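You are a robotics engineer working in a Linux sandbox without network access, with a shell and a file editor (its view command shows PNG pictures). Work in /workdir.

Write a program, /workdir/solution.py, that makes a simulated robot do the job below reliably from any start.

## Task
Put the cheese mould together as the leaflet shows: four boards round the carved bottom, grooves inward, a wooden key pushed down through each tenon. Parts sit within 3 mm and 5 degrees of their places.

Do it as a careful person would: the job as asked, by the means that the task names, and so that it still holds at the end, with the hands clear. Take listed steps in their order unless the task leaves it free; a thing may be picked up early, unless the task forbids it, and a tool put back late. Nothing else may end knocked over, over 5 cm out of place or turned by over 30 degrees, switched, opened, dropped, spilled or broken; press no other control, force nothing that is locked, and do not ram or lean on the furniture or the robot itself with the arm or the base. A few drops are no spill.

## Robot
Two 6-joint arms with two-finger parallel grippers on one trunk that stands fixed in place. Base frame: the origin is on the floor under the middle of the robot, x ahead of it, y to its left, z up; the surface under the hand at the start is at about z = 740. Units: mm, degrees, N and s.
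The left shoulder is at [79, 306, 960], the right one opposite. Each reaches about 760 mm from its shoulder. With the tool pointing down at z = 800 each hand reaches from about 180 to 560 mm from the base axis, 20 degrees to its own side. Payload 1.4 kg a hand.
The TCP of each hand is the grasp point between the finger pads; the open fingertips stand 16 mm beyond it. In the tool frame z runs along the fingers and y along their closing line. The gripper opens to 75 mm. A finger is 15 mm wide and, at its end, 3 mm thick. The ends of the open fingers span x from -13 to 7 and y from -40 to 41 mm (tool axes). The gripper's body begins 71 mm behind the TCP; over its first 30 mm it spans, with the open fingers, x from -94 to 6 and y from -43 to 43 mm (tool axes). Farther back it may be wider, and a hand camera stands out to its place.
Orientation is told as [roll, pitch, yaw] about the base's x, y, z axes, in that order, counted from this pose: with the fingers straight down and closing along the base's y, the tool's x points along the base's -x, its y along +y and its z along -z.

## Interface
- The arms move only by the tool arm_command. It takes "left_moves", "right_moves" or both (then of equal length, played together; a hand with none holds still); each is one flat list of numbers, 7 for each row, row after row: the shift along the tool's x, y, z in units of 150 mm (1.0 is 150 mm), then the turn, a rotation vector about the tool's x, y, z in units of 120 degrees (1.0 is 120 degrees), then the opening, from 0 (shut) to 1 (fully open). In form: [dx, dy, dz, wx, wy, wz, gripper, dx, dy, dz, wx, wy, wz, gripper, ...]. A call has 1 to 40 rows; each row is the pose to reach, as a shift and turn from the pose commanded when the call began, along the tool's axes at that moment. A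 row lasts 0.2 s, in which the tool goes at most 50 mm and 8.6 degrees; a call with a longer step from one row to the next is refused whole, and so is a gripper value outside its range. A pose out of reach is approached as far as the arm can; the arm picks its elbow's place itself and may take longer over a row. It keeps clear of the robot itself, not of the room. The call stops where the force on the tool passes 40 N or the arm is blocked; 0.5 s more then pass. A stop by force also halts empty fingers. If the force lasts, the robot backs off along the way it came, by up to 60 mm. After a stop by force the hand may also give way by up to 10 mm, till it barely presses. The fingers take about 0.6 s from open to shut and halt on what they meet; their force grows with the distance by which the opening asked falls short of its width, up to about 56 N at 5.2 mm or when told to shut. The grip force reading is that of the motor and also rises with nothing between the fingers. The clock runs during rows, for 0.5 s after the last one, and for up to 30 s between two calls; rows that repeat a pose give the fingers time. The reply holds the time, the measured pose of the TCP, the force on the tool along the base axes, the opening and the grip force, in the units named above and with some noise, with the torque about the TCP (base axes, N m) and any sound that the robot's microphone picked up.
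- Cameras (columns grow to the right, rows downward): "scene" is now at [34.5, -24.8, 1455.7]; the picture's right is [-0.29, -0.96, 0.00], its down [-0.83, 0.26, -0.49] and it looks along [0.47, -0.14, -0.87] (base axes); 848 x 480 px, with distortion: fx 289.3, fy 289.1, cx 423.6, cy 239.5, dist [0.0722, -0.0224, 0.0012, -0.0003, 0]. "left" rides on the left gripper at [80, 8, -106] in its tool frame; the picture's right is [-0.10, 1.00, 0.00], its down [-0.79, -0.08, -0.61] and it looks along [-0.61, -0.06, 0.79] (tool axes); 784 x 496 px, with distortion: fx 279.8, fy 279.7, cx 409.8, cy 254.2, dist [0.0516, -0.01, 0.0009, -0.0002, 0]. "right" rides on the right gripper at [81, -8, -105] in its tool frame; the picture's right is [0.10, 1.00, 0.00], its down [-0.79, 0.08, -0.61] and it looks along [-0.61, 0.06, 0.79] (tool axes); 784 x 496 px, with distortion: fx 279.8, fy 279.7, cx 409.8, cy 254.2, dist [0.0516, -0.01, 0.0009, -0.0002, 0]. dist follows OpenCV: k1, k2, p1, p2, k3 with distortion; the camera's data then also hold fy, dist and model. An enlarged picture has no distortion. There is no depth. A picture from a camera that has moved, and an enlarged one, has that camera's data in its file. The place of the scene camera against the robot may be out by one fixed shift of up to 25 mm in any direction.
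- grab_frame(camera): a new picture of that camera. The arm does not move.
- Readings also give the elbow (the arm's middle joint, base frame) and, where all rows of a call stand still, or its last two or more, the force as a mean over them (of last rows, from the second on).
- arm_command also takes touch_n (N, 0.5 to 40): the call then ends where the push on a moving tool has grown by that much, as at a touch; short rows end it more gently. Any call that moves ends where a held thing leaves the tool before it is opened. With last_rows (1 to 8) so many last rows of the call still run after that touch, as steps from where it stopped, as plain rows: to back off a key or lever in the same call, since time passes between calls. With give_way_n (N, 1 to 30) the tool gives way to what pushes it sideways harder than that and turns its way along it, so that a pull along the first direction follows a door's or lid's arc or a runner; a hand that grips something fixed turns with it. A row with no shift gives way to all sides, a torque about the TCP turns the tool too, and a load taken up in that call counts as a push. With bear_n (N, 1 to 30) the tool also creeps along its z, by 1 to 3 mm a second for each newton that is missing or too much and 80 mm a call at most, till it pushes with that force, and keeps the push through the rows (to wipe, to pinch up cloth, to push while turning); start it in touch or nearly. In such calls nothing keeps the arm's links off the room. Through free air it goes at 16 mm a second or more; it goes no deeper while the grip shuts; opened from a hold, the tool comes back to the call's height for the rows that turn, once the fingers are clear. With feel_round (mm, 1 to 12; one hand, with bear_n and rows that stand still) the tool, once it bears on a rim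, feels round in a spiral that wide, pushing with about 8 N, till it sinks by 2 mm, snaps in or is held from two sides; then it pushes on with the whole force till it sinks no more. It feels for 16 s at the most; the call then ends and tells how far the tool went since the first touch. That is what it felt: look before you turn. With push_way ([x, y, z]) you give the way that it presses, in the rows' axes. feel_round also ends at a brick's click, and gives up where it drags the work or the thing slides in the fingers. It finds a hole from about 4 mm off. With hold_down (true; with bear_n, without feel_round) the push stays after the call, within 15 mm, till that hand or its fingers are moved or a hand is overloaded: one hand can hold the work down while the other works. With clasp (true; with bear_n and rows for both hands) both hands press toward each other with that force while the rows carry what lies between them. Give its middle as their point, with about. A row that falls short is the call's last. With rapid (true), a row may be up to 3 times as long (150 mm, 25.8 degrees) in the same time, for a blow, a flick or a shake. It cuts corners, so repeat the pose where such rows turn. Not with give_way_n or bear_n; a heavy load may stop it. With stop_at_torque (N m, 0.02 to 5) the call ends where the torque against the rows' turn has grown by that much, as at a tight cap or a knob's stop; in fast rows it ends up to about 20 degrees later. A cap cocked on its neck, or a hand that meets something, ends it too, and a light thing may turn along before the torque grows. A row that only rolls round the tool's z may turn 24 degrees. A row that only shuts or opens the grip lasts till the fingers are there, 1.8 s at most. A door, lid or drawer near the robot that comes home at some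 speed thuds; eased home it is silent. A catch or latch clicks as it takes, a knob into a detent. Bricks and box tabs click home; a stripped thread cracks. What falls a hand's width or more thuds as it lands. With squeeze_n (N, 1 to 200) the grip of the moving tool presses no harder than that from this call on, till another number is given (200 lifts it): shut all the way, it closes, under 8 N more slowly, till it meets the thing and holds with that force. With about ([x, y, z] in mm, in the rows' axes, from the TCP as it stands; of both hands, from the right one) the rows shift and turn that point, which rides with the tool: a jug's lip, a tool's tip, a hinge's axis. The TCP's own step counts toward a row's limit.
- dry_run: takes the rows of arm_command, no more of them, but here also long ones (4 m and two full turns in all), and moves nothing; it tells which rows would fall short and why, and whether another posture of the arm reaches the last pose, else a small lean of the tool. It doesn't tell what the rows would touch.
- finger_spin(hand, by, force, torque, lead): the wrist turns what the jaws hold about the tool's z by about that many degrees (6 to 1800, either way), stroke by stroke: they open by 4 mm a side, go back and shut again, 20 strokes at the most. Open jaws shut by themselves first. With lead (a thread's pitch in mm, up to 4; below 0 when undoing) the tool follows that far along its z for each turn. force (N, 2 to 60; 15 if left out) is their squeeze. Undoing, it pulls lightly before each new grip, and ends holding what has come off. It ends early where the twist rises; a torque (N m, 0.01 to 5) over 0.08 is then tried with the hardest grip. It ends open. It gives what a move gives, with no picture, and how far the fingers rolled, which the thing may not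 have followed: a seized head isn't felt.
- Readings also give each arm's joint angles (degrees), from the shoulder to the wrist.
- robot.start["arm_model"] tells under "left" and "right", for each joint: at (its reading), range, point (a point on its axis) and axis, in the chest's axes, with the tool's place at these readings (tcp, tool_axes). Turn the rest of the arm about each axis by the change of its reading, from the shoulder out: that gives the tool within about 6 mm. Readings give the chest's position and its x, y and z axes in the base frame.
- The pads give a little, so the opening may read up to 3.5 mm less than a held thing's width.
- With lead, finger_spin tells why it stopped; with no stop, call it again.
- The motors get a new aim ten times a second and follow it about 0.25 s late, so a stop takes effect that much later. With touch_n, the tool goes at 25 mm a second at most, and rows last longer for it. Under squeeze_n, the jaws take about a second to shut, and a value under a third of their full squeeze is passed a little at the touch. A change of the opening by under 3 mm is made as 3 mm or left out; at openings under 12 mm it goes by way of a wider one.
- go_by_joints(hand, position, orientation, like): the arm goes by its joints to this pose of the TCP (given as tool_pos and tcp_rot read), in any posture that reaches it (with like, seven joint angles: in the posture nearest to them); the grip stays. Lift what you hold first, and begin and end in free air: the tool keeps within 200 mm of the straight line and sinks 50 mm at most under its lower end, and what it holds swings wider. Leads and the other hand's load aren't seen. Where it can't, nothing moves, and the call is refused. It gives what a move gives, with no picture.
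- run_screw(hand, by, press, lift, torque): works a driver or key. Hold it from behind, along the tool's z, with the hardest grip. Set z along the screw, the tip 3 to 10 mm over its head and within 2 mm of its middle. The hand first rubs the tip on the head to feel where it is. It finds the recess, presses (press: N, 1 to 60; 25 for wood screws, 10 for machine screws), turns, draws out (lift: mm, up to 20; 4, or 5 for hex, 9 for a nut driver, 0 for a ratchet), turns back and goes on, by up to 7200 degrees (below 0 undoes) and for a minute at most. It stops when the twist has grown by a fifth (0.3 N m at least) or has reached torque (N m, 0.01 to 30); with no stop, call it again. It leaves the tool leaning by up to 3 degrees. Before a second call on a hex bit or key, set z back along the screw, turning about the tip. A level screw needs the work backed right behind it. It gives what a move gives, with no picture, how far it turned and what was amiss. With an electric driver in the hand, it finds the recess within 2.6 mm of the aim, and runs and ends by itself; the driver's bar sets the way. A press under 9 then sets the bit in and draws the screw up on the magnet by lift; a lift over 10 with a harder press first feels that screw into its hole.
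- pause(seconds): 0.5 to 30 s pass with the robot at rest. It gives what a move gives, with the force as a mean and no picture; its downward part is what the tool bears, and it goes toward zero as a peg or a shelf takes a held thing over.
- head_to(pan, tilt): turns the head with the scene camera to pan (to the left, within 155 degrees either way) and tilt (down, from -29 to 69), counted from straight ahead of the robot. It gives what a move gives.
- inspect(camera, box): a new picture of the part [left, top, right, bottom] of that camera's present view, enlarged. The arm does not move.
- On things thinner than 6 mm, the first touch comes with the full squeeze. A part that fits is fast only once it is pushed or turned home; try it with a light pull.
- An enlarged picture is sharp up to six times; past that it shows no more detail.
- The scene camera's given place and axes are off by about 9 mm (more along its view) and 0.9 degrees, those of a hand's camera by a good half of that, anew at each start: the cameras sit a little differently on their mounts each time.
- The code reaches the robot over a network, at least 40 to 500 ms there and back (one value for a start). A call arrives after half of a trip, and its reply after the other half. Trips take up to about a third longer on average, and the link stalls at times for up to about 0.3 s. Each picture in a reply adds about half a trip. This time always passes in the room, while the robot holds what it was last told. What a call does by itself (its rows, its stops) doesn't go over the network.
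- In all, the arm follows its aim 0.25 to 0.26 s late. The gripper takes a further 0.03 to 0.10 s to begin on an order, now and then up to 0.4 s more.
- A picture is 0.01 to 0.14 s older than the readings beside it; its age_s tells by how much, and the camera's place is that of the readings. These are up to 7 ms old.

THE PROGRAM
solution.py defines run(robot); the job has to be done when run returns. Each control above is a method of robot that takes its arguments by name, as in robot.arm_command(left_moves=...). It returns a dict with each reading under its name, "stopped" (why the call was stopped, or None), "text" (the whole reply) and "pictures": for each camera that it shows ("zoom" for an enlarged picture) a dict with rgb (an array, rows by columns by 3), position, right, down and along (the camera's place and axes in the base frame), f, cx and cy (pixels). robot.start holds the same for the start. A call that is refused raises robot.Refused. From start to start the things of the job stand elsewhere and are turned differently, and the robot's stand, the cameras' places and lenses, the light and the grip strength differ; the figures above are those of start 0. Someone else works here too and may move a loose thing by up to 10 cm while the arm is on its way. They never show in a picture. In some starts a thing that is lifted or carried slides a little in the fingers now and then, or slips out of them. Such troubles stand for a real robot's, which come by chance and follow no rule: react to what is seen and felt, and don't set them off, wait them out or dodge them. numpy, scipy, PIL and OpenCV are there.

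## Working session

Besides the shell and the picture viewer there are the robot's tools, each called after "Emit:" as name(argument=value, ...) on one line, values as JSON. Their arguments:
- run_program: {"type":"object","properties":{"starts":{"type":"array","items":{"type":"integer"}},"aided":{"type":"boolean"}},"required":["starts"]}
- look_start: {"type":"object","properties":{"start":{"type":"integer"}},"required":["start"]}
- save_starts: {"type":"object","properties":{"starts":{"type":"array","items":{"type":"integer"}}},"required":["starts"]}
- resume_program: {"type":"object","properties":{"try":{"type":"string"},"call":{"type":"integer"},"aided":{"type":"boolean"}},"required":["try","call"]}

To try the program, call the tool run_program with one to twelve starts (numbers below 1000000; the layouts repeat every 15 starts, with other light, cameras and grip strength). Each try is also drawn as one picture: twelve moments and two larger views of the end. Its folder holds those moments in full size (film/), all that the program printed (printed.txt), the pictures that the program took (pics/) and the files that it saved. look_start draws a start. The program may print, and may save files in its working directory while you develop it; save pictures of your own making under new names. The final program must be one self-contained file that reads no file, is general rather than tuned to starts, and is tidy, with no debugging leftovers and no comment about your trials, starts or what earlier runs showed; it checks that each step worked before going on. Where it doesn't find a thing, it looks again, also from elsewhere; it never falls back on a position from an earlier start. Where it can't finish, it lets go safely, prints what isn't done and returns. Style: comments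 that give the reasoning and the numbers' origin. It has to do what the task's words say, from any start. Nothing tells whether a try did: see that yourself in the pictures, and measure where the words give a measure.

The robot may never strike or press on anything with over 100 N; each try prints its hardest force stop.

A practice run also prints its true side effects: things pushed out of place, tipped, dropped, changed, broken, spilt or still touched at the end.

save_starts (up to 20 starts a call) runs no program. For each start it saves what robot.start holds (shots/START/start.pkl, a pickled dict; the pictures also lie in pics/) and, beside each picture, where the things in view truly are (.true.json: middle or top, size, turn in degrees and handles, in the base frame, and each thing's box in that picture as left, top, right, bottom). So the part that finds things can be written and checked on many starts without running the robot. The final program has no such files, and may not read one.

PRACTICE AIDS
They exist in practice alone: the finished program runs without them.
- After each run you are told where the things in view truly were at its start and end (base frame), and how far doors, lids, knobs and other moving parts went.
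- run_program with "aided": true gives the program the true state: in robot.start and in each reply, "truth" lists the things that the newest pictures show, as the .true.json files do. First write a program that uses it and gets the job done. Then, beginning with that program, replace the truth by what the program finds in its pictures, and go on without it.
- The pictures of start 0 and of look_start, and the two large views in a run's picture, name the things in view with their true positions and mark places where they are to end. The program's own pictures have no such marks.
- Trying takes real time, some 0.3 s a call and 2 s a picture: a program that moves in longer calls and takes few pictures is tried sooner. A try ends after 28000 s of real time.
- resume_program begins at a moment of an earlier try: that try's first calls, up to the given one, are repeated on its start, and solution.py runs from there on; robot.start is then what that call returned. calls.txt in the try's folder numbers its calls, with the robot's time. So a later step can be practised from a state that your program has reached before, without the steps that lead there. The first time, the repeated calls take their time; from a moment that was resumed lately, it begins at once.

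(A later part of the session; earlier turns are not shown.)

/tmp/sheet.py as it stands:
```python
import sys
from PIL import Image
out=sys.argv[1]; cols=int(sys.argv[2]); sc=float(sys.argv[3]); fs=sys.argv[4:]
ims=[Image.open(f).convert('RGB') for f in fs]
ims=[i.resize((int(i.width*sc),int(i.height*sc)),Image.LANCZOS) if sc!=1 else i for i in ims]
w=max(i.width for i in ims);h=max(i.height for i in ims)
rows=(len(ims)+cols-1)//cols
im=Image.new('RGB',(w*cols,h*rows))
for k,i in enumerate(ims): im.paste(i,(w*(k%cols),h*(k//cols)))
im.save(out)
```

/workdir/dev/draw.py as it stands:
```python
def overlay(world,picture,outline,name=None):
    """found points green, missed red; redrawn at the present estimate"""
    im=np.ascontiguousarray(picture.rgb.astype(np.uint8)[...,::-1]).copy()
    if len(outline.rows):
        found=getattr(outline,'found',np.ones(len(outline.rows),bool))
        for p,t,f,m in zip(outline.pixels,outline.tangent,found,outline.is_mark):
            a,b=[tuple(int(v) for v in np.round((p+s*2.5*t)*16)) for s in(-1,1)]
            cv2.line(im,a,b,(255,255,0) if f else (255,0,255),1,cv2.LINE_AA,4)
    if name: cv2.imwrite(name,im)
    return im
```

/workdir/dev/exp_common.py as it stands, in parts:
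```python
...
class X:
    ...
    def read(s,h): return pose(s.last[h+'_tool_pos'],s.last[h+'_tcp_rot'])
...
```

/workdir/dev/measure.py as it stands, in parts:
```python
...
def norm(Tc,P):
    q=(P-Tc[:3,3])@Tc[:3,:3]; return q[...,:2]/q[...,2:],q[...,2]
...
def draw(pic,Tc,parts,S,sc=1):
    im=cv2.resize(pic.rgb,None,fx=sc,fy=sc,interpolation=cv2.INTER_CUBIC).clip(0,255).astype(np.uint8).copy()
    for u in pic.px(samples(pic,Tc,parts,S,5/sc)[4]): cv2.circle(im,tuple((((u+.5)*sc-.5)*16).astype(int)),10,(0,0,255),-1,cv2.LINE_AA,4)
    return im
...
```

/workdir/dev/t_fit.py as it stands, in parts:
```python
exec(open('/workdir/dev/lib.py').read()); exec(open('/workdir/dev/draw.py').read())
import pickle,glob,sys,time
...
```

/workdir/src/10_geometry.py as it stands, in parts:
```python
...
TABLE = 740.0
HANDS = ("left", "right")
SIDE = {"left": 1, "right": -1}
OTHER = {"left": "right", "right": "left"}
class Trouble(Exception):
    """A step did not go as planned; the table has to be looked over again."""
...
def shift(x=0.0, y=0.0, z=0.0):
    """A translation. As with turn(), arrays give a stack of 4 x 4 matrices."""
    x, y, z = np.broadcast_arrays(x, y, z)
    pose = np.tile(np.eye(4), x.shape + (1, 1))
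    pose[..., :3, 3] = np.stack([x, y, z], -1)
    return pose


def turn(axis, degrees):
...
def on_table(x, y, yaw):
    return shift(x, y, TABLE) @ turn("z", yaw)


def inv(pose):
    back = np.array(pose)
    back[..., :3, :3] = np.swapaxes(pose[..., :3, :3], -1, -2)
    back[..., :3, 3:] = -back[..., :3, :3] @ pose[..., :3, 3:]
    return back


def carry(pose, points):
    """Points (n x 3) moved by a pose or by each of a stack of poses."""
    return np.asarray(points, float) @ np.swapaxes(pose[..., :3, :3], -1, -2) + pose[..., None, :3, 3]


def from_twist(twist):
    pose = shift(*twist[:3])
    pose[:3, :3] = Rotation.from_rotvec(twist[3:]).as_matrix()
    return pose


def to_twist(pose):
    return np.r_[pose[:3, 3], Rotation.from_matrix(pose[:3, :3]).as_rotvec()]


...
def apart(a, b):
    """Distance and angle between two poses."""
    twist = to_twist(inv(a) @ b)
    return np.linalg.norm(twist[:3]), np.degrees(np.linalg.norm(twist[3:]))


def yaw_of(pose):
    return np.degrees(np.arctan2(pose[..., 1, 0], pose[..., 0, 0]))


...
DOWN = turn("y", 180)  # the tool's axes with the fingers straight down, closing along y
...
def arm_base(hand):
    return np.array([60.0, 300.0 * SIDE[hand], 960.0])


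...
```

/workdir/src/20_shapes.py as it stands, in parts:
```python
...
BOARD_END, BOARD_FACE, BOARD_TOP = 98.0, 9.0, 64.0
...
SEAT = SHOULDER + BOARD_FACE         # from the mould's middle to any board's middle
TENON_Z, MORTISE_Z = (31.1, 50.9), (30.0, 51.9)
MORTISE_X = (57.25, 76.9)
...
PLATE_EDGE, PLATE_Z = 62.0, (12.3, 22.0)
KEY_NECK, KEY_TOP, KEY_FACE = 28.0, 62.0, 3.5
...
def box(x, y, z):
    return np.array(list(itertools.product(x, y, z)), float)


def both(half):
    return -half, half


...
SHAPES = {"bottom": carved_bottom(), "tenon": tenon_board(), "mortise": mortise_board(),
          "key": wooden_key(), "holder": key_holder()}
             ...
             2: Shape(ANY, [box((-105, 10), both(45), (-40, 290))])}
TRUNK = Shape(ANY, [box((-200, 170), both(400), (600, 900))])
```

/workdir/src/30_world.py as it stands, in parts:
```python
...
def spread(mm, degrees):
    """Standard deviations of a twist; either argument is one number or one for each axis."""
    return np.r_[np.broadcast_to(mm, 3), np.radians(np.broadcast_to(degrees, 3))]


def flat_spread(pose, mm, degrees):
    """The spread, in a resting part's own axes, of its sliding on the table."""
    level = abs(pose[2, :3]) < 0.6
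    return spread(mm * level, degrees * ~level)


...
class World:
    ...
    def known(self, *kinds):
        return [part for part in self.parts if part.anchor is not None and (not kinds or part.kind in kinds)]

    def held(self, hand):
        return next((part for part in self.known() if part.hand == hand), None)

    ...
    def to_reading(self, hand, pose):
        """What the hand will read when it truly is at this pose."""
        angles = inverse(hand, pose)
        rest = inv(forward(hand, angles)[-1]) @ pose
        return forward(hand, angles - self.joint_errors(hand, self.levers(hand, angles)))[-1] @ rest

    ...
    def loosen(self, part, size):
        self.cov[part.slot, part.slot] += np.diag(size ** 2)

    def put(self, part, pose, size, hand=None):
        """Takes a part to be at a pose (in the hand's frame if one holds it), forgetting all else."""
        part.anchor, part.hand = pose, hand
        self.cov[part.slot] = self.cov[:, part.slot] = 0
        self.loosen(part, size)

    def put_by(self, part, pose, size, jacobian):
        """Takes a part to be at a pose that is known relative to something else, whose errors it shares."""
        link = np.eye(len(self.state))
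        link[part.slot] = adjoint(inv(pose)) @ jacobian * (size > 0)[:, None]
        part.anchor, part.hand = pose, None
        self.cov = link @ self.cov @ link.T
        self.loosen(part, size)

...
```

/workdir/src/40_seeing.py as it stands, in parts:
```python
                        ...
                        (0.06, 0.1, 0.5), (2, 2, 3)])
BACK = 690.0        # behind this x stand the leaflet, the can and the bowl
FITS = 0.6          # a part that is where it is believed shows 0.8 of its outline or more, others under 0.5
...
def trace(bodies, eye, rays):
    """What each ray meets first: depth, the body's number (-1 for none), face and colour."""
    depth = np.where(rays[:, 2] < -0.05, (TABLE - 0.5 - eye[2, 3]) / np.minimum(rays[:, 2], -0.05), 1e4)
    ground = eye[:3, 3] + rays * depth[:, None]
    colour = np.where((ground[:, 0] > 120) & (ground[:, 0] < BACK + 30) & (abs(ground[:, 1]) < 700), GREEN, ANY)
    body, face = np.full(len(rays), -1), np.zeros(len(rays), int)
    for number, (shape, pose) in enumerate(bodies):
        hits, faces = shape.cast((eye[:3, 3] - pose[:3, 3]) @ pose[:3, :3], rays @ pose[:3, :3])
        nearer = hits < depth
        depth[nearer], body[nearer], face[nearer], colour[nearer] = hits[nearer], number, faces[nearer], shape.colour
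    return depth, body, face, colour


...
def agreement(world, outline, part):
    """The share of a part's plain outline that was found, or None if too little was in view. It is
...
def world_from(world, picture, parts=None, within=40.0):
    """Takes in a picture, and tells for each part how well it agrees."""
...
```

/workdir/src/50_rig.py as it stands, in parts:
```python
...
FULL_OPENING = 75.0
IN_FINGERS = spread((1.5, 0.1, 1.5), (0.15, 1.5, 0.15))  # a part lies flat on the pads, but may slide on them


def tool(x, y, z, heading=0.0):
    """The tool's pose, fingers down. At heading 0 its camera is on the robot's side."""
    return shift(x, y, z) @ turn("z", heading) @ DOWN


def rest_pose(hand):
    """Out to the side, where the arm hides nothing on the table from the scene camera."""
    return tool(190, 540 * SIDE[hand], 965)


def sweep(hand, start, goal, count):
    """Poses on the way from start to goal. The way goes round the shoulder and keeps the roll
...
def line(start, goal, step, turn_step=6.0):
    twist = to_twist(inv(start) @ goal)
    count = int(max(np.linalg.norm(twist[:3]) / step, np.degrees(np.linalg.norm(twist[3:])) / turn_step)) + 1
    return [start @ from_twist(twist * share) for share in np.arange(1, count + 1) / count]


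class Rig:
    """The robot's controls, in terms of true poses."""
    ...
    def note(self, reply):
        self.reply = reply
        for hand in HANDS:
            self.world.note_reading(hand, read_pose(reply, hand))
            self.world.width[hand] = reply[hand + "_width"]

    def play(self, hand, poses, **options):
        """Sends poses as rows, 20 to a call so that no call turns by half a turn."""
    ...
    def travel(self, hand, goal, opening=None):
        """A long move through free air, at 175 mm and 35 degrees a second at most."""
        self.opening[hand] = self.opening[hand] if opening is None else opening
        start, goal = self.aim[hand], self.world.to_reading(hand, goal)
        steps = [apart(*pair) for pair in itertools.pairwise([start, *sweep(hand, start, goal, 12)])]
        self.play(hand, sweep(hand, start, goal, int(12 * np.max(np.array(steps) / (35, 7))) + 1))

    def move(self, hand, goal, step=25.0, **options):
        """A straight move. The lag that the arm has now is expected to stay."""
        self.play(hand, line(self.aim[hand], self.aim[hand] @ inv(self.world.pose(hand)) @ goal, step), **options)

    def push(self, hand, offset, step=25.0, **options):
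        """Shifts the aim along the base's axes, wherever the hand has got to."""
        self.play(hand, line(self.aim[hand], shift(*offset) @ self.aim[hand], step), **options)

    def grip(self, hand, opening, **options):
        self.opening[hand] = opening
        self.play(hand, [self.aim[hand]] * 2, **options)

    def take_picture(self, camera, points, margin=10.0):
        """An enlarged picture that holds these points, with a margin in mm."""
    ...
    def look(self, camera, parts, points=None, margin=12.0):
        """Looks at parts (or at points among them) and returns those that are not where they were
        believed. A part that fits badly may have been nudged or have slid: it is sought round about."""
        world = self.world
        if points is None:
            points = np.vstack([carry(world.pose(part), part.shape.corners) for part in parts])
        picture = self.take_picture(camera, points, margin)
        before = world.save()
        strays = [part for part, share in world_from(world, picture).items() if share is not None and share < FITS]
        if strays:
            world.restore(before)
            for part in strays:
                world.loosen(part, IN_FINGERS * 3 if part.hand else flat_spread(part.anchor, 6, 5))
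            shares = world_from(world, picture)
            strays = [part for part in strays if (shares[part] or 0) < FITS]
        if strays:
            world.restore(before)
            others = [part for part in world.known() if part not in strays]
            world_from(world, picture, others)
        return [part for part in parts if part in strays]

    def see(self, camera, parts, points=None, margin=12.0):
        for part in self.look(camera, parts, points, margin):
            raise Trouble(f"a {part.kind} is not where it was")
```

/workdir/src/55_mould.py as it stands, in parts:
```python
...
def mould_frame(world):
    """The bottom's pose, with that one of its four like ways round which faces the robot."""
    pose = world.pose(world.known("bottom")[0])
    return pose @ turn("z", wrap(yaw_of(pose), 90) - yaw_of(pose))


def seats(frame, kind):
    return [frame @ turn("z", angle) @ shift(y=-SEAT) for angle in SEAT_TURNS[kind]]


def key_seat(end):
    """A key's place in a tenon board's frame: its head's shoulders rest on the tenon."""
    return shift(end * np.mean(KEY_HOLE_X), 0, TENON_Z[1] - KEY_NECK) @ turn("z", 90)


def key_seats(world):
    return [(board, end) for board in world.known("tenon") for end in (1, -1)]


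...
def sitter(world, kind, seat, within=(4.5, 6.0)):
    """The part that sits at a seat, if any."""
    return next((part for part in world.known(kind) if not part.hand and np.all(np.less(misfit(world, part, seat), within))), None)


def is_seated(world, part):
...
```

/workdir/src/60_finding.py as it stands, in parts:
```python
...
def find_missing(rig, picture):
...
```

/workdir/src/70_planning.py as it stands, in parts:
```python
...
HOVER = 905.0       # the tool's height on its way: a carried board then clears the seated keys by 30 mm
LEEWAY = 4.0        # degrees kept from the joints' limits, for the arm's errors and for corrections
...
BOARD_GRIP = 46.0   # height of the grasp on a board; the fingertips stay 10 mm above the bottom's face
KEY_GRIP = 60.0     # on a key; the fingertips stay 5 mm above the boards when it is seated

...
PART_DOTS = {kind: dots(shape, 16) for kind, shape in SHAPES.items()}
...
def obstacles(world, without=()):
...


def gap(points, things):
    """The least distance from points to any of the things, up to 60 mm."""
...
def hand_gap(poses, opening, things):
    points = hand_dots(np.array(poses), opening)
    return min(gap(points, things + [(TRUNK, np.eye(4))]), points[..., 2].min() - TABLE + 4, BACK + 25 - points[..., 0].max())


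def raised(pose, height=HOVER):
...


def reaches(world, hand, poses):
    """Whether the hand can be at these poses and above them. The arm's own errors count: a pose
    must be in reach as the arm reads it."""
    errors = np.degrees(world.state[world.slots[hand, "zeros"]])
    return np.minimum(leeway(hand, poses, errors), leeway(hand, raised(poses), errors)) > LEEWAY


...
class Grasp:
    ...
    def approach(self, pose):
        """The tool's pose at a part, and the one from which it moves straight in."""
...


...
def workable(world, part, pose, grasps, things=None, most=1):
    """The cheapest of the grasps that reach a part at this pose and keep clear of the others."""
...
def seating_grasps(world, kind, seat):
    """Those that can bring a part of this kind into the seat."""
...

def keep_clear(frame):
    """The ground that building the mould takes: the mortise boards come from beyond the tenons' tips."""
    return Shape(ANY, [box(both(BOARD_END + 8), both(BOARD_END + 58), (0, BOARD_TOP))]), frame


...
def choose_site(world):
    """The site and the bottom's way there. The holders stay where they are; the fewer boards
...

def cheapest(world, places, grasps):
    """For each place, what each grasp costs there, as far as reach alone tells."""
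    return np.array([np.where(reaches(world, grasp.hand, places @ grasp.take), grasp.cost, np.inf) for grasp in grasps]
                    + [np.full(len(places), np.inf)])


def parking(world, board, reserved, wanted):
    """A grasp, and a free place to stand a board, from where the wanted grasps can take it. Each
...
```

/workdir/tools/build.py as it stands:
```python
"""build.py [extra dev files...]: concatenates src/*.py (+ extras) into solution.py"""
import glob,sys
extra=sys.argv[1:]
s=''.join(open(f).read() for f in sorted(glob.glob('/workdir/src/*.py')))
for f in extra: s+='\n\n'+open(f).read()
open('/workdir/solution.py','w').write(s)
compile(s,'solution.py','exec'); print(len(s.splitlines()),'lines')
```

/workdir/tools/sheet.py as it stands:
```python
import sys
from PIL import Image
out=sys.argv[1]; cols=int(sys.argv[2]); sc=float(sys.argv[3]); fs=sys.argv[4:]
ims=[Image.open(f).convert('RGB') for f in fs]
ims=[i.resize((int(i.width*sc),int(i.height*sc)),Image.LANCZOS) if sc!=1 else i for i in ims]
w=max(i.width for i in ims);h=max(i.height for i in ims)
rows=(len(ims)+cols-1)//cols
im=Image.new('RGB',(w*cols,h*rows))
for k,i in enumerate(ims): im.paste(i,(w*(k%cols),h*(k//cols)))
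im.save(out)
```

View /tmp/s.png

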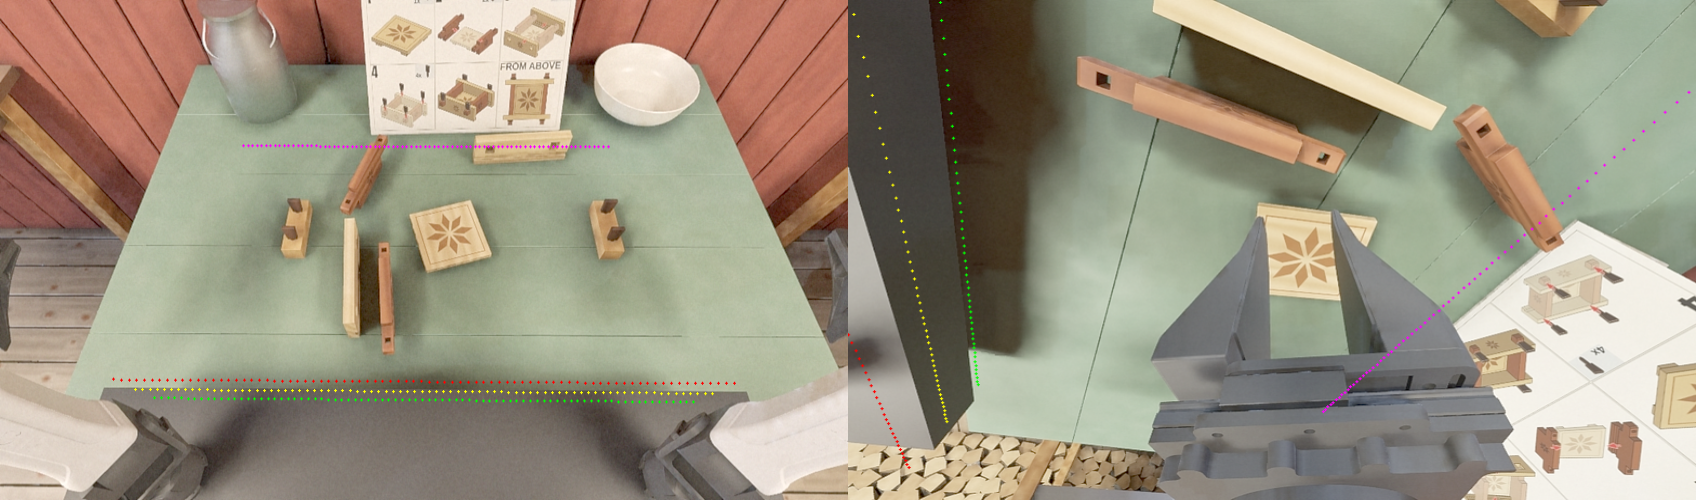

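```bash
cd /workdir; python3 - <<'E'
s=open('src/20_shapes.py').read()
s=s.replace("box((-200, 170), both(400), (600, 900))","box((-200, 165), both(435), (600, 865))")
open('src/20_shapes.py','w').write(s)
s=open('src/40_seeing.py').read()
s=s.replace("BACK = 690.0 ","BACK = 720.0 ").replace("< BACK + 30)","< BACK)")
open('src/40_seeing.py','w').write(s)
s=open('src/70_planning.py').read()
s=s.replace("BACK + 25 - points","BACK - points")
s=s.replace('''def keep_clear(frame):''','''def route(world, hand, goal, opening):
    """Poses to travel by. Where the direct way would swing something into the trunk or the things
    at the back, the hand first draws to the middle of its reach and does its turning there."""
    start, load, things = world.pose(hand), world.held(hand), obstacles(world)

    def drawn_in(pose):
        outward = pose[:2, 3] - arm_base(hand)[:2]
        return raised(shift(*outward * (380 / np.linalg.norm(outward) - 1)) @ pose, HOVER + 35)

    def room(stops):
        poses = np.vstack([sweep(hand, a, b, 10) for a, b in itertools.pairwise([start, *stops])])
        least = hand_gap(poses, opening, things) if reaches(world, hand, poses, -3).all() else -100
        if load:
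            points = carry(poses @ load.anchor, PART_DOTS[load.kind][::3])
            least = min(least, gap(points, things + [(TRUNK, np.eye(4))]), BACK + 5 - points[..., 0].max())
        return min(least, 15)

    return max([[goal], [drawn_in(start), goal], [drawn_in(goal), goal], [drawn_in(start), drawn_in(goal), goal]], key=room)


def keep_clear(frame):''')
s=s.replace("def reaches(world, hand, poses):","def reaches(world, hand, poses, spare=LEEWAY):").replace("errors)) > LEEWAY","errors)) > spare")
s=s.replace('''def cheapest(''','''def drag_hold(world, way):
    """The hand, and its pose in the bottom's frame, that can follow the way for longest."""
    things, way = obstacles(world, world.known("bottom")), np.array(way)
    options = []
    for hand, heading, pitch, back in itertools.product(HANDS, range(-90, 91, 15), (0, 12, 24, 36), (0, 25)):
        hold = turn("z", heading) @ shift(-back, 0, PLATE_Z[1]) @ turn("y", -pitch) @ DOWN @ shift(*-FINGERTIP)
        steps = np.argmin(np.r_[reaches(world, hand, way @ hold, 8), False])
        options.append((len(way) - steps + pitch / 12 + back / 20 + abs(heading) / 200, hand, hold, steps))
    for _, hand, hold, steps in sorted(options, key=lambda option: option[0]):
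        if steps >= min(len(way), 4) and hand_gap(way[:steps:2] @ hold, FULL_OPENING, things) > 10:
            return hand, hold, list(way[:steps])
    raise Trouble("no way to move the bottom")


def cheapest(''')
s=s.replace("KEY_GRIP = 60.0 ","FINGERTIP = np.array([7.5, 0, 14.6])  # in the tool's frame\nKEY_GRIP = 60.0 ")
open('src/70_planning.py','w').write(s)
E
cat > src/80_handling.py <<'E'


# ---------------------------------------------------------------- handling

def rise(rig, hand):
    pose = rig.world.pose(hand)
    if pose[2, 3] < HOVER - 10:
        rig.push(hand, (0, 0, HOVER - pose[2, 3]))


def go_to(rig, hand, goal, opening=None):
    """Up, and over to a pose at the height of travel."""
    rise(rig, hand)
    load = rig.world.held(hand)
    for stop in route(rig.world, hand, goal, 20 if load else opening or rig.opening[hand]):
        rig.travel(hand, stop, opening)
    if load:
        rig.world.loosen(load, IN_FINGERS)
        check_grip(rig, load)


def rest(rig, hand):
    if apart(rig.world.pose(hand), rest_pose(hand))[0] > 70:
        go_to(rig, hand, rest_pose(hand))


def go_over(rig, hand, pose, opening=None):
    """Brings a hand above a pose, with the other out of its way."""
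    rest(rig, OTHER[hand])
    go_to(rig, hand, raised(pose), opening)


def settle(rig, hand, goal, within=1.5, tries=3):
    """Moves until the readings, as corrected, are at the goal: friction holds back small moves."""
    for _ in range(tries):
        rig.move(hand, goal)
        distance, angle = apart(rig.world.pose(hand), goal)
        if distance < within and angle < within:
            break


def check_grip(rig, part):
    thickness = 2 * (KEY_FACE if part.kind == "key" else BOARD_FACE)
    if not thickness - 4.5 < rig.world.width[part.hand] < thickness + 2.5:  # the pads give by up to 3.5 mm
        raise Trouble(f"the {part.kind} is not in the fingers")


def pick(rig, part, grasp):
    world, hand = rig.world, grasp.hand
    go_over(rig, hand, grasp.approach(world.pose(part))[1], grasp.opening)
    rig.see(hand, [part], margin=40)
    settle(rig, hand, grasp.approach(world.pose(part))[1], 2.5)
    rig.see(hand, [part], margin=20)
    settle(rig, hand, world.pose(part) @ grasp.take @ shift(z=-32), 2.0)
    settle(rig, hand, world.pose(part) @ grasp.take, 2.0)
    rig.see(hand, [part], margin=20)
    if apart(world.pose(hand), world.pose(part) @ grasp.take)[0] > 2.5:
        settle(rig, hand, world.pose(part) @ grasp.take, 2.0)
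    rig.grip(hand, 0)
    # Closing lays the part flat on the pads; along them it stays where it was.
    astray = to_twist(inv(world.pose(hand)) @ world.pose(part) @ grasp.take) * (1, 0, 1, 0, 1, 0)
    world.put(part, from_twist(astray) @ inv(grasp.hold), in_fingers(part, 1.5) + spread(0.3, 0.3), hand)
    check_grip(rig, part)
    rig.push(hand, (0, 0, 45), step=12)
    rig.see(hand, [part], margin=20)


def release(rig, part, opening=38.0):
    """Opens the fingers where the part is, and goes up."""
    world, hand = rig.world, part.hand
    pose, jacobian = world.part(part)
    rig.grip(hand, opening)
    if part.kind == "key":
        world.put_by(part, pose, spread(1.5, 3), jacobian)
    else:
        world.put_by(part, on_table(*pose[:2, 3], yaw_of(pose)), flat_spread(UPRIGHT, 1.5, 1), jacobian)
    rig.play(hand, line(rig.aim[hand], rig.aim[hand] @ shift(z=-50), 15))
    rig.see(hand, [part], margin=30)


def bring(rig, part, pose, step=20.0):
    rig.move(part.hand, pose @ inv(part.anchor), step)


def park(rig, board, grasp, place):
    world = rig.world
    pick(rig, board, grasp)
    go_over(rig, grasp.hand, place @ inv(board.anchor))
    rig.see(grasp.hand, [board], margin=60)
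    for height in (25, 6):
        bring(rig, board, shift(z=height) @ place)
        rig.see(grasp.hand, [board], margin=40)
    bring(rig, board, shift(z=-2) @ place, 4)
    release(rig, board)


PRESS = 14.0  # the arm gives by about 2 mm a newton, so this presses with about 7 N


def drag(rig, way):
    """The bottom is too wide to grip. Both fingertips press on it and slide it along."""
    world, bottom = rig.world, rig.world.known("bottom")[0]
    hand, hold, way = drag_hold(world, way)
    go_over(rig, hand, way[0] @ hold, FULL_OPENING)
    rig.see(hand, [bottom], margin=30)
    square = inv(world.pose(bottom)) @ mould_frame(world)
    settle(rig, hand, shift(z=12) @ world.pose(bottom) @ square @ hold, 2.5)
    rig.see(hand, [bottom])
    rig.move(hand, shift(z=-PRESS) @ world.pose(bottom) @ square @ hold, step=6)
    for first in range(1, len(way), 8):
        stretch = way[first:first + 8]
        hold = inv(world.pose(bottom) @ square) @ world.pose(hand)
        rig.play(hand, [world.to_reading(hand, shift(z=-PRESS) @ pose @ hold) for pose in stretch])
        tool_pose, jacobian = world.hand(hand)
        pose = tool_pose @ inv(square @ hold)
        world.put_by(bottom, on_table(*pose[:2, 3], yaw_of(pose)), flat_spread(UPRIGHT, 4, 4), jacobian)
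        rig.see(hand, [bottom], margin=25)
    # The arm's lag is taken back first, or the fingertips would skid as they lift.
    rig.play(hand, line(rig.aim[hand], shift(z=4) @ world.read[hand], 6))
    rig.push(hand, (0, 0, 50))
    world.loosen(bottom, flat_spread(UPRIGHT, 2, 2))
    rig.see(hand, [bottom], margin=25)
E
cat > src/85_seating.py <<'E'


# ---------------------------------------------------------------- seating the parts

def jostle(world, mm, degrees):
    """Whatever is in the mould may have been moved by a touch."""
    for part in world.known("bottom", "tenon", "mortise"):
        if not part.hand and apart(world.pose(part), mould_frame(world))[0] < 110:
            world.loosen(part, flat_spread(UPRIGHT, mm, degrees))


def seat_tenon_board(rig, board, number):
    """Sets the board down beside the bottom and slides its groove over the bottom's edge."""
    world, hand, bottom = rig.world, board.hand, rig.world.known("bottom")[0]

    def seat():
        return seats(mould_frame(world), "tenon")[number]

    go_over(rig, hand, seat() @ shift(y=-24) @ inv(board.anchor))
    rig.see(hand, [board, bottom])
    for out, up in ((24, 35), (22, 8), (18, 1.5), (13, 0.3), (9, 0), (6.5, 0), (2, 0), (-2, 0)):
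        bring(rig, board, seat() @ shift(0, -out, up))
        if out < 5:
            jostle(world, 0.7, 0.4)
        rig.see(hand, [board, bottom])
        trace_step("tenon", out, inv(seat()) @ world.pose(board))
    release(rig, board)
    rig.see(hand, [board, bottom])
    trace_step("tenon free", 0, inv(seat()) @ world.pose(board))


def tenon_tips(world, seat):
    """The middles of the two tenons' tips that point at a mortise board's seat."""
    tips = [carry(world.pose(board), [(end * BOARD_END, 0, np.mean(TENON_Z)) for end in (1, -1)]) for board in world.known("tenon")]
    return np.array([pair[np.linalg.norm(pair - seat[:3, 3], axis=1).argmin()] for pair in tips])


def seat_mortise_board(rig, board, number):
    """The tenons have under a millimetre of play in the mortises and no chamfer at their sides.
    So the board comes a little askew and takes them one at a time, the one below the camera first."""
    world, hand, bottom = rig.world, board.hand, rig.world.known("bottom")[0]
    tenons = world.known("tenon")
    near = np.sign(board.anchor[0, 0])  # the end of the board that is towards the camera
    mortises = np.array([(end * np.mean(MORTISE_X), BOARD_FACE, np.mean(MORTISE_Z)) for end in (near, -near)])

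    def seat():
        return seats(mould_frame(world), "mortise")[number]

    def tips():
        """The near tip and the far one, in the board's frame."""
        local = carry(inv(world.pose(board)), tenon_tips(world, seat()))
        return local[np.argsort(-near * local[:, 0])]

    def aim(depths, share, up=0.0):
        """The board's pose with the tips so deep in the mortises, centred on the near tip (share
        0), on the far one (1) or between them."""
        points = carry(world.pose(board), tips())
        yaw = np.degrees(np.arctan2(*(near * (points[0] - points[1]))[1::-1])
                         + near * np.arcsin((depths[0] - depths[1]) / (2 * SEAT)))
        offsets = carry(turn("z", yaw), mortises - np.outer(depths, (0, 1, 0)))
        return shift(z=up) @ on_table(*((points - offsets).T @ (1 - share, share))[:2], yaw)

    def view():
        rig.see(hand, [board, *tenons], np.vstack([tenon_tips(world, seat()), carry(seat(), box(both(85), (30,), (50,)))]), 30)

    go_over(rig, hand, aim((-16, -22), 0) @ inv(board.anchor))
    view()
    for depths, share, up in (((-16, -22), 0, 40), ((-15, -21), 0, 8), ((-12, -18), 0, 1.5), ((-8, -14), 0, 0.2), ((-5, -11), 0, 0),
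                              ((-3, -9), 0, 0), ((-1.2, -7.2), 0, 0), ((2, -5), 0, 0), ((4, -3), 1, 0), ((5.5, -1.2), 1, 0),
                              ((7, 3), 1, 0), ((12, 11), 0.5, 0), ((22, 22), 0.5, 0), ((33, 33), 0.5, 0), ((38, 38), 0.5, 0),
                              ((42, 42), 0.5, 0)):
        bring(rig, board, aim(depths, share, up))
        if depths[0] > -2:
            jostle(world, 1.0, 0.4)
        view()
        trace_step("mortise", depths, inv(aim(depths, share)) @ world.pose(board), (mortises - tips()).round(1).tolist())
    release(rig, board)
    trace_step("mortise free", 0, inv(seat()) @ world.pose(board))


def seat_key(rig, key, board, end):
    world, hand = rig.world, key.hand

    def seat():
        ways = [world.pose(board) @ key_seat(end) @ turn("z", way) for way in (0, 180)]
        return max(ways, key=lambda way: (way @ inv(key.anchor))[1, 1])

    def view():
        rig.see(hand, [key, board], np.vstack([carry(seat(), [(0, 0, KEY_NECK)]), carry(world.pose(key), [(0, 0, 0), (0, 0, 45)])]), 35)

    go_over(rig, hand, seat() @ inv(key.anchor))
    view()
    for height in (60, 45, 38, 33, 30, 25, 15, 5, -3):
        bring(rig, key, seat() @ shift(z=height))
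        if height < 28:
            world.loosen(key, in_fingers(key, 0.5))
            jostle(world, 0.3, 0.2)
        view()
        trace_step("key", height, inv(seat()) @ world.pose(key))
    release(rig, key, 20)
    trace_step("key free", 0, inv(seat()) @ world.pose(key))
E
cat > src/90_run.py <<'E'


# ---------------------------------------------------------------- the job

def survey(rig):
    """With the arms out of the way, checks what is believed and finds what is missing."""
    world = rig.world
    for hand in HANDS:
        rest(rig, hand)
    for part in world.known():
        if rig.look("scene", [part], margin=25):
            part.anchor = None
    find_missing(rig, rig.take_picture("scene", box((230, BACK), both(650), (TABLE, TABLE + BOARD_TOP)), 0))
    if len(world.known()) < len(world.parts):
        raise Trouble("not all parts were found")


def calibrate(rig, hand):
    """Two wide views of the parts tell the arm's errors; the fingers' outline, its camera's place."""
    world = rig.world
    for pose, opening in ((tool(380, 200 * SIDE[hand], 960), FULL_OPENING), (tool(380, 60 * SIDE[hand], 930, -60 * SIDE[hand]), 30)):
        go_over(rig, hand, pose, opening)
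        world_from(world, rig.take_picture(hand, carry(pose, box(both(300), both(300), (100,)))))
        absorb(world, rig.take_picture(hand, carry(world.pose(hand), box((-30, 8), both(opening / 2 + 18), (-40, 15)))), [], fingers=True)
    world_from(world, rig.take_picture(hand, carry(pose, box(both(300), both(300), (100,)))))


def find_groove(rig, board):
    """The scene camera sees neither face of a board that points at it; a hand looks from the side."""
    world, pose = rig.world, rig.world.pose(board)
    views = [(hand, shift(*pose[:2, 3]) @ turn("z", yaw_of(pose) + bearing) @ tool(-distance, 0, 930))
             for distance in (70, 130, 190) for bearing in (90, -90, 60, -60, 120, -120, 40, -40, 140, -140) for hand in HANDS]
    for hand, view in views:
        if board.star >= 1:
            return
        if reaches(world, hand, view) and hand_gap([view], FULL_OPENING, []) > 20:
            go_over(rig, hand, view, FULL_OPENING)
            rig.see(hand, [board])
    raise Trouble("a board's groove could not be made out")


def place_bottom(rig):
    """Step 1: clears the site and the way to it of boards, and slides the bottom there."""
    world = rig.world
    site, way = choose_site(world)
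    taken = [keep_clear(site)] + [(SHAPES["bottom"], pose) for pose in way[::2]]
    for board in world.known("tenon", "mortise"):
        if gap(carry(world.pose(board), PART_DOTS[board.kind]), taken) < 12:
            wanted = [seating_grasps(world, board.kind, seat) for seat in seats(site, board.kind)]
            park(rig, board, *parking(world, board, taken, wanted))
    for _ in range(4):
        distance, angle = apart(mould_frame(world), site)
        if distance < 10 and angle < 4:
            return
        here = mould_frame(world)
        ahead = np.argmin([apart(here, pose)[0] for pose in way])
        drag(rig, line(here, way[min(ahead + 2, len(way) - 1)], 12) + way[ahead + 3:])
    raise Trouble("the bottom would not slide to its place")


def place_boards(rig, kind):
    """Steps 2 and 3. A board that no seating grasp reaches, or whose groove would face the wrong
    way, is first stood somewhere else."""
    world = rig.world
    for _ in range(8):
        places = seats(mould_frame(world), kind)
        free = [number for number, seat in enumerate(places) if not sitter(world, kind, seat)]
        boards = [board for board in world.known(kind) if not is_seated(world, board)]
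        if not free:
            return
        wanted = {number: seating_grasps(world, kind, places[number]) for number in free}
        direct = {(board, number): workable(world, board, world.pose(board), wanted[number]) for board in boards for number in free}
        costs = {pair: grasps[0].cost if grasps else 15 for pair, grasps in direct.items()}
        pairs = min((list(zip(boards, order)) for order in itertools.permutations(free)), key=lambda pairs: sum(map(costs.get, pairs)))
        board, number = min(pairs, key=costs.get)
        if direct[board, number]:
            pick(rig, board, direct[board, number][0])
            (seat_tenon_board if kind == "tenon" else seat_mortise_board)(rig, board, number)
        else:
            park(rig, board, *parking(world, board, [keep_clear(mould_frame(world))], [wanted[number]]))
    raise Trouble(f"the {kind} boards would not seat")


def place_keys(rig):
    """Step 4."""
    world = rig.world
    for _ in range(6):
        holes = [(board, end) for board, end in key_seats(world) if not sitter(world, "key", world.pose(board) @ key_seat(end))]
        keys = [key for key in world.known("key") if not is_seated(world, key)]
        if not holes:
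            return
        options = [(grasp, key, hole) for hole in holes
                   for wanted in [seating_grasps(world, "key", world.pose(hole[0]) @ key_seat(hole[1]))]
                   for key in keys for grasp in workable(world, key, world.pose(key), wanted)]
        if not options:
            raise Trouble("no key can be taken")
        grasp, key, hole = min(options, key=lambda option: option[0].cost)
        pick(rig, key, grasp)
        seat_key(rig, key, *hole)
    raise Trouble("the keys would not seat")


def run(robot):
    rig = Rig(robot)
    rig.note(robot.head_to(pan=0, tilt=60))
    survey(rig)
    for hand in HANDS:
        calibrate(rig, hand)
    for board in rig.world.known("tenon", "mortise"):
        find_groove(rig, board)
    place_bottom(rig)
    place_boards(rig, "tenon")
    place_boards(rig, "mortise")
    place_keys(rig)
    survey(rig)
E
python3 - <<'E'
s=open('/workdir/src/50_rig.py').read()
s=s.replace("IN_FINGERS = spread((1.5, 0.1, 1.5), (0.15, 1.5, 0.15))  # a part lies flat on the pads, but may slide on them\n",'''

def in_fingers(part, mm):
    """The spread of a held part's sliding on the pads, on which it lies flat; a degree goes with a mm."""
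    return spread((mm, 0.03, mm), (0.05, mm, 0.05))
''').replace("IN_FINGERS * 3 if","in_fingers(part, 5) if")
open('/workdir/src/50_rig.py','w').write(s)
s=open('/workdir/src/80_handling.py').read()
s=s.replace("IN_FINGERS","in_fingers(load, 1.5)")
open('/workdir/src/80_handling.py','w').write(s)
E
cat > dev/hooks.py <<'E'
# ---- development hooks (never in the final program)
import time as _time, os as _os, traceback as _tb
exec(open('/workdir/dev/draw.py').read())
_S={'n':0,'rig':None}; _log=open('log.txt','w',buffering=1)
def L(*a): print(*a,file=_log)
def f1(v): return '['+' '.join('%.1f'%x for x in np.ravel(v))+']'
def tw(T): t=to_twist(T); return f1(t[:3])+f1(np.degrees(t[3:]))
def trace_step(name,s,T,*more): L('  >>',name,s,tw(T),*more)
_absorb=absorb
def absorb(world,picture,*a,**k):
    o=_absorb(world,picture,*a,**k); _S['last']=(picture,o)
    _os.makedirs('ov',exist_ok=True); cv2.imwrite('ov/%03d.jpg'%_S['n'],overlay(world,picture,o),[1,92])
    sh=[(p,agreement(world,o,p)) for p in world.known()] if len(o.rows) else []
    L('  pic',_S['n'],picture.camera,' '.join('%s%d:%.2f'%(p.kind[0],world.parts.index(p),s) for p,s in sh if s is not None))
    return o
_tp=Rig.take_picture
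def _take(self,*a,**k): _S['n']+=1; _S['rig']=self; return _tp(self,*a,**k)
Rig.take_picture=_take
_play=Rig.play
def _p(self,hand,poses,**k):
    try: _play(self,hand,poses,**k)
    finally: L('  mv',hand,len(poses),'t%.0f'%self.reply['t'],f1(self.world.pose(hand)[:3,3]),'lag',f1(self.world.read[hand][:3,3]-self.aim[hand][:3,3]),'F',f1(self.reply[hand+'_force']),'w',self.reply[hand+'_width'],self.reply.get('sound','') or '',self.reply['stopped'] or '')
Rig.play=_p
def _wrap(name):
    f=globals()[name]
    def g(rig,*a,**k):
        L(name.upper(),*[('%s%d@%s'%(x.kind,rig.world.parts.index(x),f1(rig.world.pose(x)[:3,3])) if isinstance(x,Part) else '%s c%.1f o%.0f'%(x.hand,x.cost,x.opening) if isinstance(x,Grasp) else x) for x in a if not isinstance(x,(list,np.ndarray))])
        try: return f(rig,*a,**k)
        except Trouble as t:
            if not hasattr(t,'seen'): t.seen=1; L('TROUBLE',t,'in',name); print('TROUBLE',t,'in',name,'pic',_S['n'])
            raise
    globals()[name]=g
for _n in 'survey calibrate find_groove pick release park drag seat_tenon_board seat_mortise_board seat_key let_go stand_up squeeze'.split():
    if _n in globals(): _wrap(_n)
_run=run
def run(robot):
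    t=_time.time()
    try: _run(robot)
    except Trouble: pass
    print('real %.0f s, %d pictures'%(_time.time()-t,_S['n']))
E
python3 tools/build.py dev/hooks.py
```

```text
1627 lines
```

Emit:
run_program(starts=[34,43], aided=true)

```text
start 34: the program ran to its end; ended at 139 s after 124 calls; force stops 0; side effects: none; picture: runs/010_start34/film.png
truly, at the start (base frame, mm): carved mould bottom middle [479.0, -79.0, 751.0], turned -67.0 degrees; tenon board middle [518.0, 94.0, 772.0], turned 28.0 degrees; mortise board middle [581.0, 298.0, 772.0], turned 143.0 degrees; tenon board middle [560.0, -222.0, 772.0], turned -163.0 degrees; mortise board middle [464.0, -342.0, 772.0], turned -4.0 degrees; wooden key middle [502.0, 195.0, 773.0], turned -90.0 degrees; wooden key middle [562.0, 195.0, 773.0], turned -90.0 degrees; wooden key middle [502.0, -395.0, 773.0], turned -90.0 degrees
truly, at the end (base frame, mm): carved mould bottom middle [380.0, -1.0, 751.0], turned -88.0 degrees; tenon board middle [413.0, 300.0, 772.0], turned -88.0 degrees; mortise board middle [581.0, 298.0, 772.0], turned 143.0 degrees; tenon board middle [560.0, -222.0, 772.0], turned -163.0 degrees; mortise board middle [464.0, -342.0, 772.0], turned -4.0 degrees; wooden key middle [502.0, 195.0, 773.0], turned -90.0 degrees; wooden key middle [502.0, -395.0, 773.0], turned -90.0 degrees; wooden key middle [562.0, -395.0, 773.0], turned -90.0 degrees
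real 184 s, 52 pictures

start 43: the program ran to its end; ended at 21 s after 20 calls; force stops 0; side effects: none; picture: runs/010_start43/film.png
truly, at the start (base frame, mm): carved mould bottom middle [521.0, 104.0, 751.0], turned -52.0 degrees; tenon board middle [496.0, 368.0, 772.0], turned 7.0 degrees; mortise board middle [380.0, 566.0, 772.0], turned -144.0 degrees; tenon board middle [305.0, 56.0, 772.0], turned 177.0 degrees; mortise board middle [595.0, -102.0, 772.0], turned 117.0 degrees; wooden key middle [452.0, 445.0, 773.0], turned -90.0 degrees; wooden key middle [512.0, 445.0, 773.0], turned -90.0 degrees; wooden key middle [452.0, -145.0, 773.0], turned -90.0 degrees; wooden key middle [512.0, -145.0, 773.0], turned -90.0 degrees
truly, at the end (base frame, mm): carved mould bottom middle [521.0, 104.0, 751.0], turned -52.0 degrees; tenon board middle [496.0, 368.0, 772.0], turned 7.0 degrees; mortise board middle [380.0, 566.0, 772.0], turned -144.0 degrees; tenon board middle [305.0, 56.0, 772.0], turned 177.0 degrees; mortise board middle [595.0, -102.0, 772.0], turned 117.0 degrees; wooden key middle [452.0, 445.0, 773.0], turned -90.0 degrees; wooden key middle [512.0, 445.0, 773.0], turned -90.0 degrees; wooden key middle [452.0, -145.0, 773.0], turned -90.0 degrees; wooden key middle [512.0, -145.0, 773.0], turned -90.0 degrees
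TROUBLE not all parts were found in survey pic 17
real 39 s, 17 pictures
```

```bash
cd /workdir; wc -l src/*; cut -c1-150 runs/010_start34/log.txt | awk '/^PARK/{p=1} p' | tail -75; echo; cut -c1-120 runs/010_start43/log.txt | tail -22
```

```text
  140 src/10_geometry.py
  160 src/20_shapes.py
  181 src/30_world.py
  240 src/40_seeing.py
  136 src/50_rig.py
   51 src/55_mould.py
   95 src/60_finding.py
  244 src/70_planning.py
  122 src/80_handling.py
  101 src/85_seating.py
  115 src/90_run.py
 1585 total
  mv left 1 t58 [484.6 76.6 785.3] lag [-0.8 1.4 -2.4] F [-1.4 0.7 -1.1] w 47.7  
  mv left 2 t59 [484.9 76.1 786.2] lag [-0.5 1.1 -1.5] F [1.6 -0.2 0.0] w 17.5  
  mv left 4 t60 [483.0 75.8 825.9] lag [-2.5 1.4 -7.1] F [8.8 -2.8 -1.8] w 17.5  
  pic 31 left b0:1.00 t1:0.98 m3:0.70 h5:0.99 k7:0.98
  mv left 4 t62 [483.9 75.0 910.4] lag [-1.6 0.8 -2.4] F [-7.4 4.0 -2.6] w 17.5  
  mv left 17 t66 [408.7 329.2 902.8] lag [-1.3 -0.9 -2.2] F [4.0 -1.5 0.4] w 17.5  
  pic 32 left t1:0.98 m3:0.95 h5:0.98
  mv left 5 t68 [412.4 330.4 813.5] lag [-0.9 1.3 0.8] F [-1.4 0.5 1.3] w 17.5  
  pic 33 left t1:0.98 m3:0.96 h5:0.93 k8:0.96
  mv left 2 t69 [408.4 329.4 791.4] lag [-2.5 0.7 0.4] F [-1.8 -1.1 1.7] w 17.5  
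  pic 34 left t1:0.98 m3:0.96 h5:0.97 k8:0.97
  mv left 2 t70 [410.5 329.1 785.4] lag [-1.0 0.1 2.1] F [-1.5 0.0 4.5] w 17.5  
RELEASE tenon1@[410.5 299.1 739.7]
  mv left 2 t71 [411.4 329.3 784.6] lag [-0.2 0.3 1.4] F [1.2 0.8 0.7] w 38.5  
  mv left 4 t73 [410.4 331.0 830.2] lag [-0.6 0.5 -3.0] F [0.1 -0.8 -1.6] w 38.5  
  pic 35 left t1:0.98 m3:0.97 h5:0.98 k8:0.97
DRAG
  mv left 3 t74 [408.6 329.8 904.9] lag [-2.1 -0.7 -3.3] F [-1.0 0.8 -3.4] w 38.5  
  mv left 13 t78 [190.8 541.5 963.7] lag [0.7 1.5 -1.3] F [3.8 4.3 1.6] w 38.5  
  mv right 22 t83 [466.5 -80.9 907.0] lag [0.0 1.0 2.1] F [12.3 4.4 2.5] w 75.0  
  pic 36 right b0:1.00 t2:0.97
  mv right 5 t85 [481.4 -79.0 790.7] lag [0.6 1.6 3.8] F [1.2 0.8 1.2] w 75.0  
  mv right 1 t86 [473.6 -87.8 780.3] lag [-2.0 0.4 -4.2] F [13.5 5.0 -3.0] w 75.0  
  mv right 1 t86 [476.1 -87.5 789.3] lag [-1.8 0.3 -3.6] F [10.6 3.7 -1.9] w 75.0  
  pic 37 right b0:0.99
  mv right 5 t88 [480.6 -85.9 776.2] lag [0.9 -0.4 10.2] F [-2.3 -1.1 3.1] w 75.0  
  mv right 8 t91 [410.7 -31.0 779.2] lag [15.2 1.3 17.7] F [7.1 2.9 4.8] w 74.9  
  pic 38 right b0:0.96
  mv right 4 t92 [373.3 -2.3 782.5] lag [17.5 2.8 17.5] F [1.9 -1.2 4.9] w 74.9  
  pic 39 right b0:0.99
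  mv right 5 t94 [372.8 -4.1 784.2] lag [-1.0 -1.1 -2.2] F [1.2 0.8 -0.6] w 75.0  
  mv right 3 t95 [373.0 -4.7 833.0] lag [-1.0 -1.9 -3.9] F [-0.1 0.2 -1.8] w 75.0  
  pic 40 right b0:1.00
DRAG
  mv right 3 t97 [371.8 -4.7 906.0] lag [-1.4 -1.0 -3.8] F [-1.7 -1.3 -4.0] w 75.0  
  mv right 24 t103 [190.4 -539.8 963.6] lag [0.5 0.1 -1.4] F [3.3 -2.3 1.2] w 75.0  
  mv left 24 t109 [368.2 1.2 905.5] lag [-0.0 1.6 0.6] F [-8.8 6.7 -2.6] w 75.0  
  pic 41 left b0:1.00
  mv left 5 t111 [376.5 -7.1 791.8] lag [-0.5 -1.8 3.7] F [-0.6 0.0 1.4] w 75.0  
  mv left 1 t111 [378.6 -1.5 787.3] lag [-0.8 -1.4 2.5] F [-6.8 4.7 1.0] w 75.0  
  pic 42 left b0:1.00
  mv left 4 t113 [379.9 -3.3 777.7] lag [-0.6 -2.1 17.2] F [1.7 -0.5 6.5] w 74.9  
  mv left 1 t114 [374.3 -5.1 779.8] lag [17.8 -3.3 16.9] F [8.9 -4.3 4.1] w 75.0  
  pic 43 left b0:1.00
  mv left 5 t116 [374.0 -2.7 780.8] lag [-0.6 1.4 -3.0] F [0.0 0.4 -0.3] w 75.0  
  mv left 2 t117 [375.3 -1.8 831.5] lag [0.5 2.7 -2.5] F [-1.1 0.7 -2.2] w 75.0  
  pic 44 left b0:1.00
DRAG
  mv left 3 t118 [375.7 -4.3 905.8] lag [0.7 0.7 -2.3] F [-1.4 1.6 -1.6] w 75.0  
  mv left 1 t119 [370.3 -1.8 909.2] lag [1.5 -0.6 4.5] F [-7.4 7.2 -1.4] w 75.0  
  pic 45 left b0:1.00
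  mv left 5 t121 [374.5 -5.4 787.9] lag [0.7 -1.2 3.5] F [6.3 -4.9 -1.3] w 75.0  
  mv left 1 t122 [380.0 -0.5 786.0] lag [1.4 0.2 1.1] F [7.4 -4.6 -0.1] w 75.0  
  mv left 1 t122 [378.4 -2.3 787.7] lag [-0.1 0.1 0.1] F [5.0 -2.3 -1.5] w 75.0  
  pic 46 left b0:1.00
  mv left 4 t124 [380.4 -3.0 777.3] lag [1.4 0.7 14.6] F [-0.9 0.3 5.8] w 74.8  
  mv left 1 t125 [375.2 -3.8 778.8] lag [16.9 -3.5 16.7] F [7.3 -5.3 3.5] w 75.0  
  pic 47 left b0:1.00
  mv left 5 t127 [375.8 -3.3 783.0] lag [0.7 0.1 -0.2] F [3.0 -1.8 0.8] w 75.0  
  mv left 3 t128 [375.6 -2.9 828.6] lag [0.6 1.0 -4.8] F [-0.8 0.4 -1.5] w 75.0  
  pic 48 left b0:0.99
DRAG
  mv left 4 t129 [374.0 -2.7 905.9] lag [-1.1 1.7 -4.4] F [-6.2 4.6 -3.4] w 75.0  
  mv left 1 t130 [368.2 -0.6 908.7] lag [-0.3 0.6 3.9] F [-1.6 2.1 0.1] w 75.0  
  pic 49 left b0:1.00
  mv left 5 t132 [375.4 -5.6 787.5] lag [0.2 -0.1 2.9] F [1.0 -1.4 1.2] w 75.0  
  mv left 1 t133 [377.4 -1.1 784.1] lag [-1.5 0.7 -1.4] F [1.5 -2.4 -1.5] w 75.0  
  mv left 1 t134 [378.6 -2.1 786.3] lag [-2.5 0.7 -3.8] F [-5.9 4.1 -0.2] w 75.0  
  pic 50 left b0:1.00
  mv left 4 t135 [383.1 -5.9 778.3] lag [1.1 -2.3 12.0] F [5.5 -5.5 3.3] w 75.0  
  mv left 1 t136 [376.9 -7.7 779.8] lag [16.5 -3.6 16.5] F [6.9 -3.6 4.1] w 75.0  
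  pic 51 left b0:1.00
  mv left 5 t138 [377.2 -4.9 782.2] lag [-0.3 2.3 -2.0] F [-2.0 1.7 -0.3] w 75.0  
  mv left 2 t139 [377.8 -6.8 831.1] lag [0.4 0.7 -3.1] F [-1.2 1.2 -2.2] w 75.0  
  pic 52 left b0:1.00

SURVEY
  mv right 21 t7 [188.9 -540.5 964.5] lag [-1.1 -0.5 -0.5] F [2.2 -2.5 1.8] w 74.9  
  pic 2 scene b0:1.00
  pic 3 scene b0:0.98 m3:0.99
  pic 4 scene m3:0.98 m4:0.10
  pic 5 scene b0:0.98 m4:0.30
  pic 6 scene b0:0.99 m4:0.11
  pic 7 scene b0:0.99 m3:0.96 m4:0.03
  pic 8 scene t1:0.98
  pic 9 scene b0:0.95 t2:0.99
  pic 10 scene t2:0.99 h5:0.83
  pic 11 scene m3:0.99 h6:0.72
  pic 12 scene h6:0.15
  pic 13 scene h6:0.05
  pic 14 scene t2:0.99 h5:0.91 k7:0.99
  pic 15 scene t2:0.99 h5:0.98 k7:0.99 k8:0.99
  pic 16 scene m3:0.98 h6:0.72 k9:0.98
  pic 17 scene m3:0.99 h6:0.95 k9:0.98 k10:0.98
TROUBLE not all parts were found in survey
```

```bash
cd /workdir; ls runs/010_start43/pics | head -12 | tr '\n' ' '; python3 tools/sheet.py /tmp/s.png 2 0.9 $(ls runs/010_start43/pics/*zoom.png | head -1) runs/010_start43/ov/004.jpg
```

```text
000_left.json 000_left.png 000_right.json 000_right.png 000_scene.json 000_scene.png 005_zoom.json 005_zoom.png 006_zoom.json 006_zoom.png 007_zoom.json 007_zoom.png 
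```

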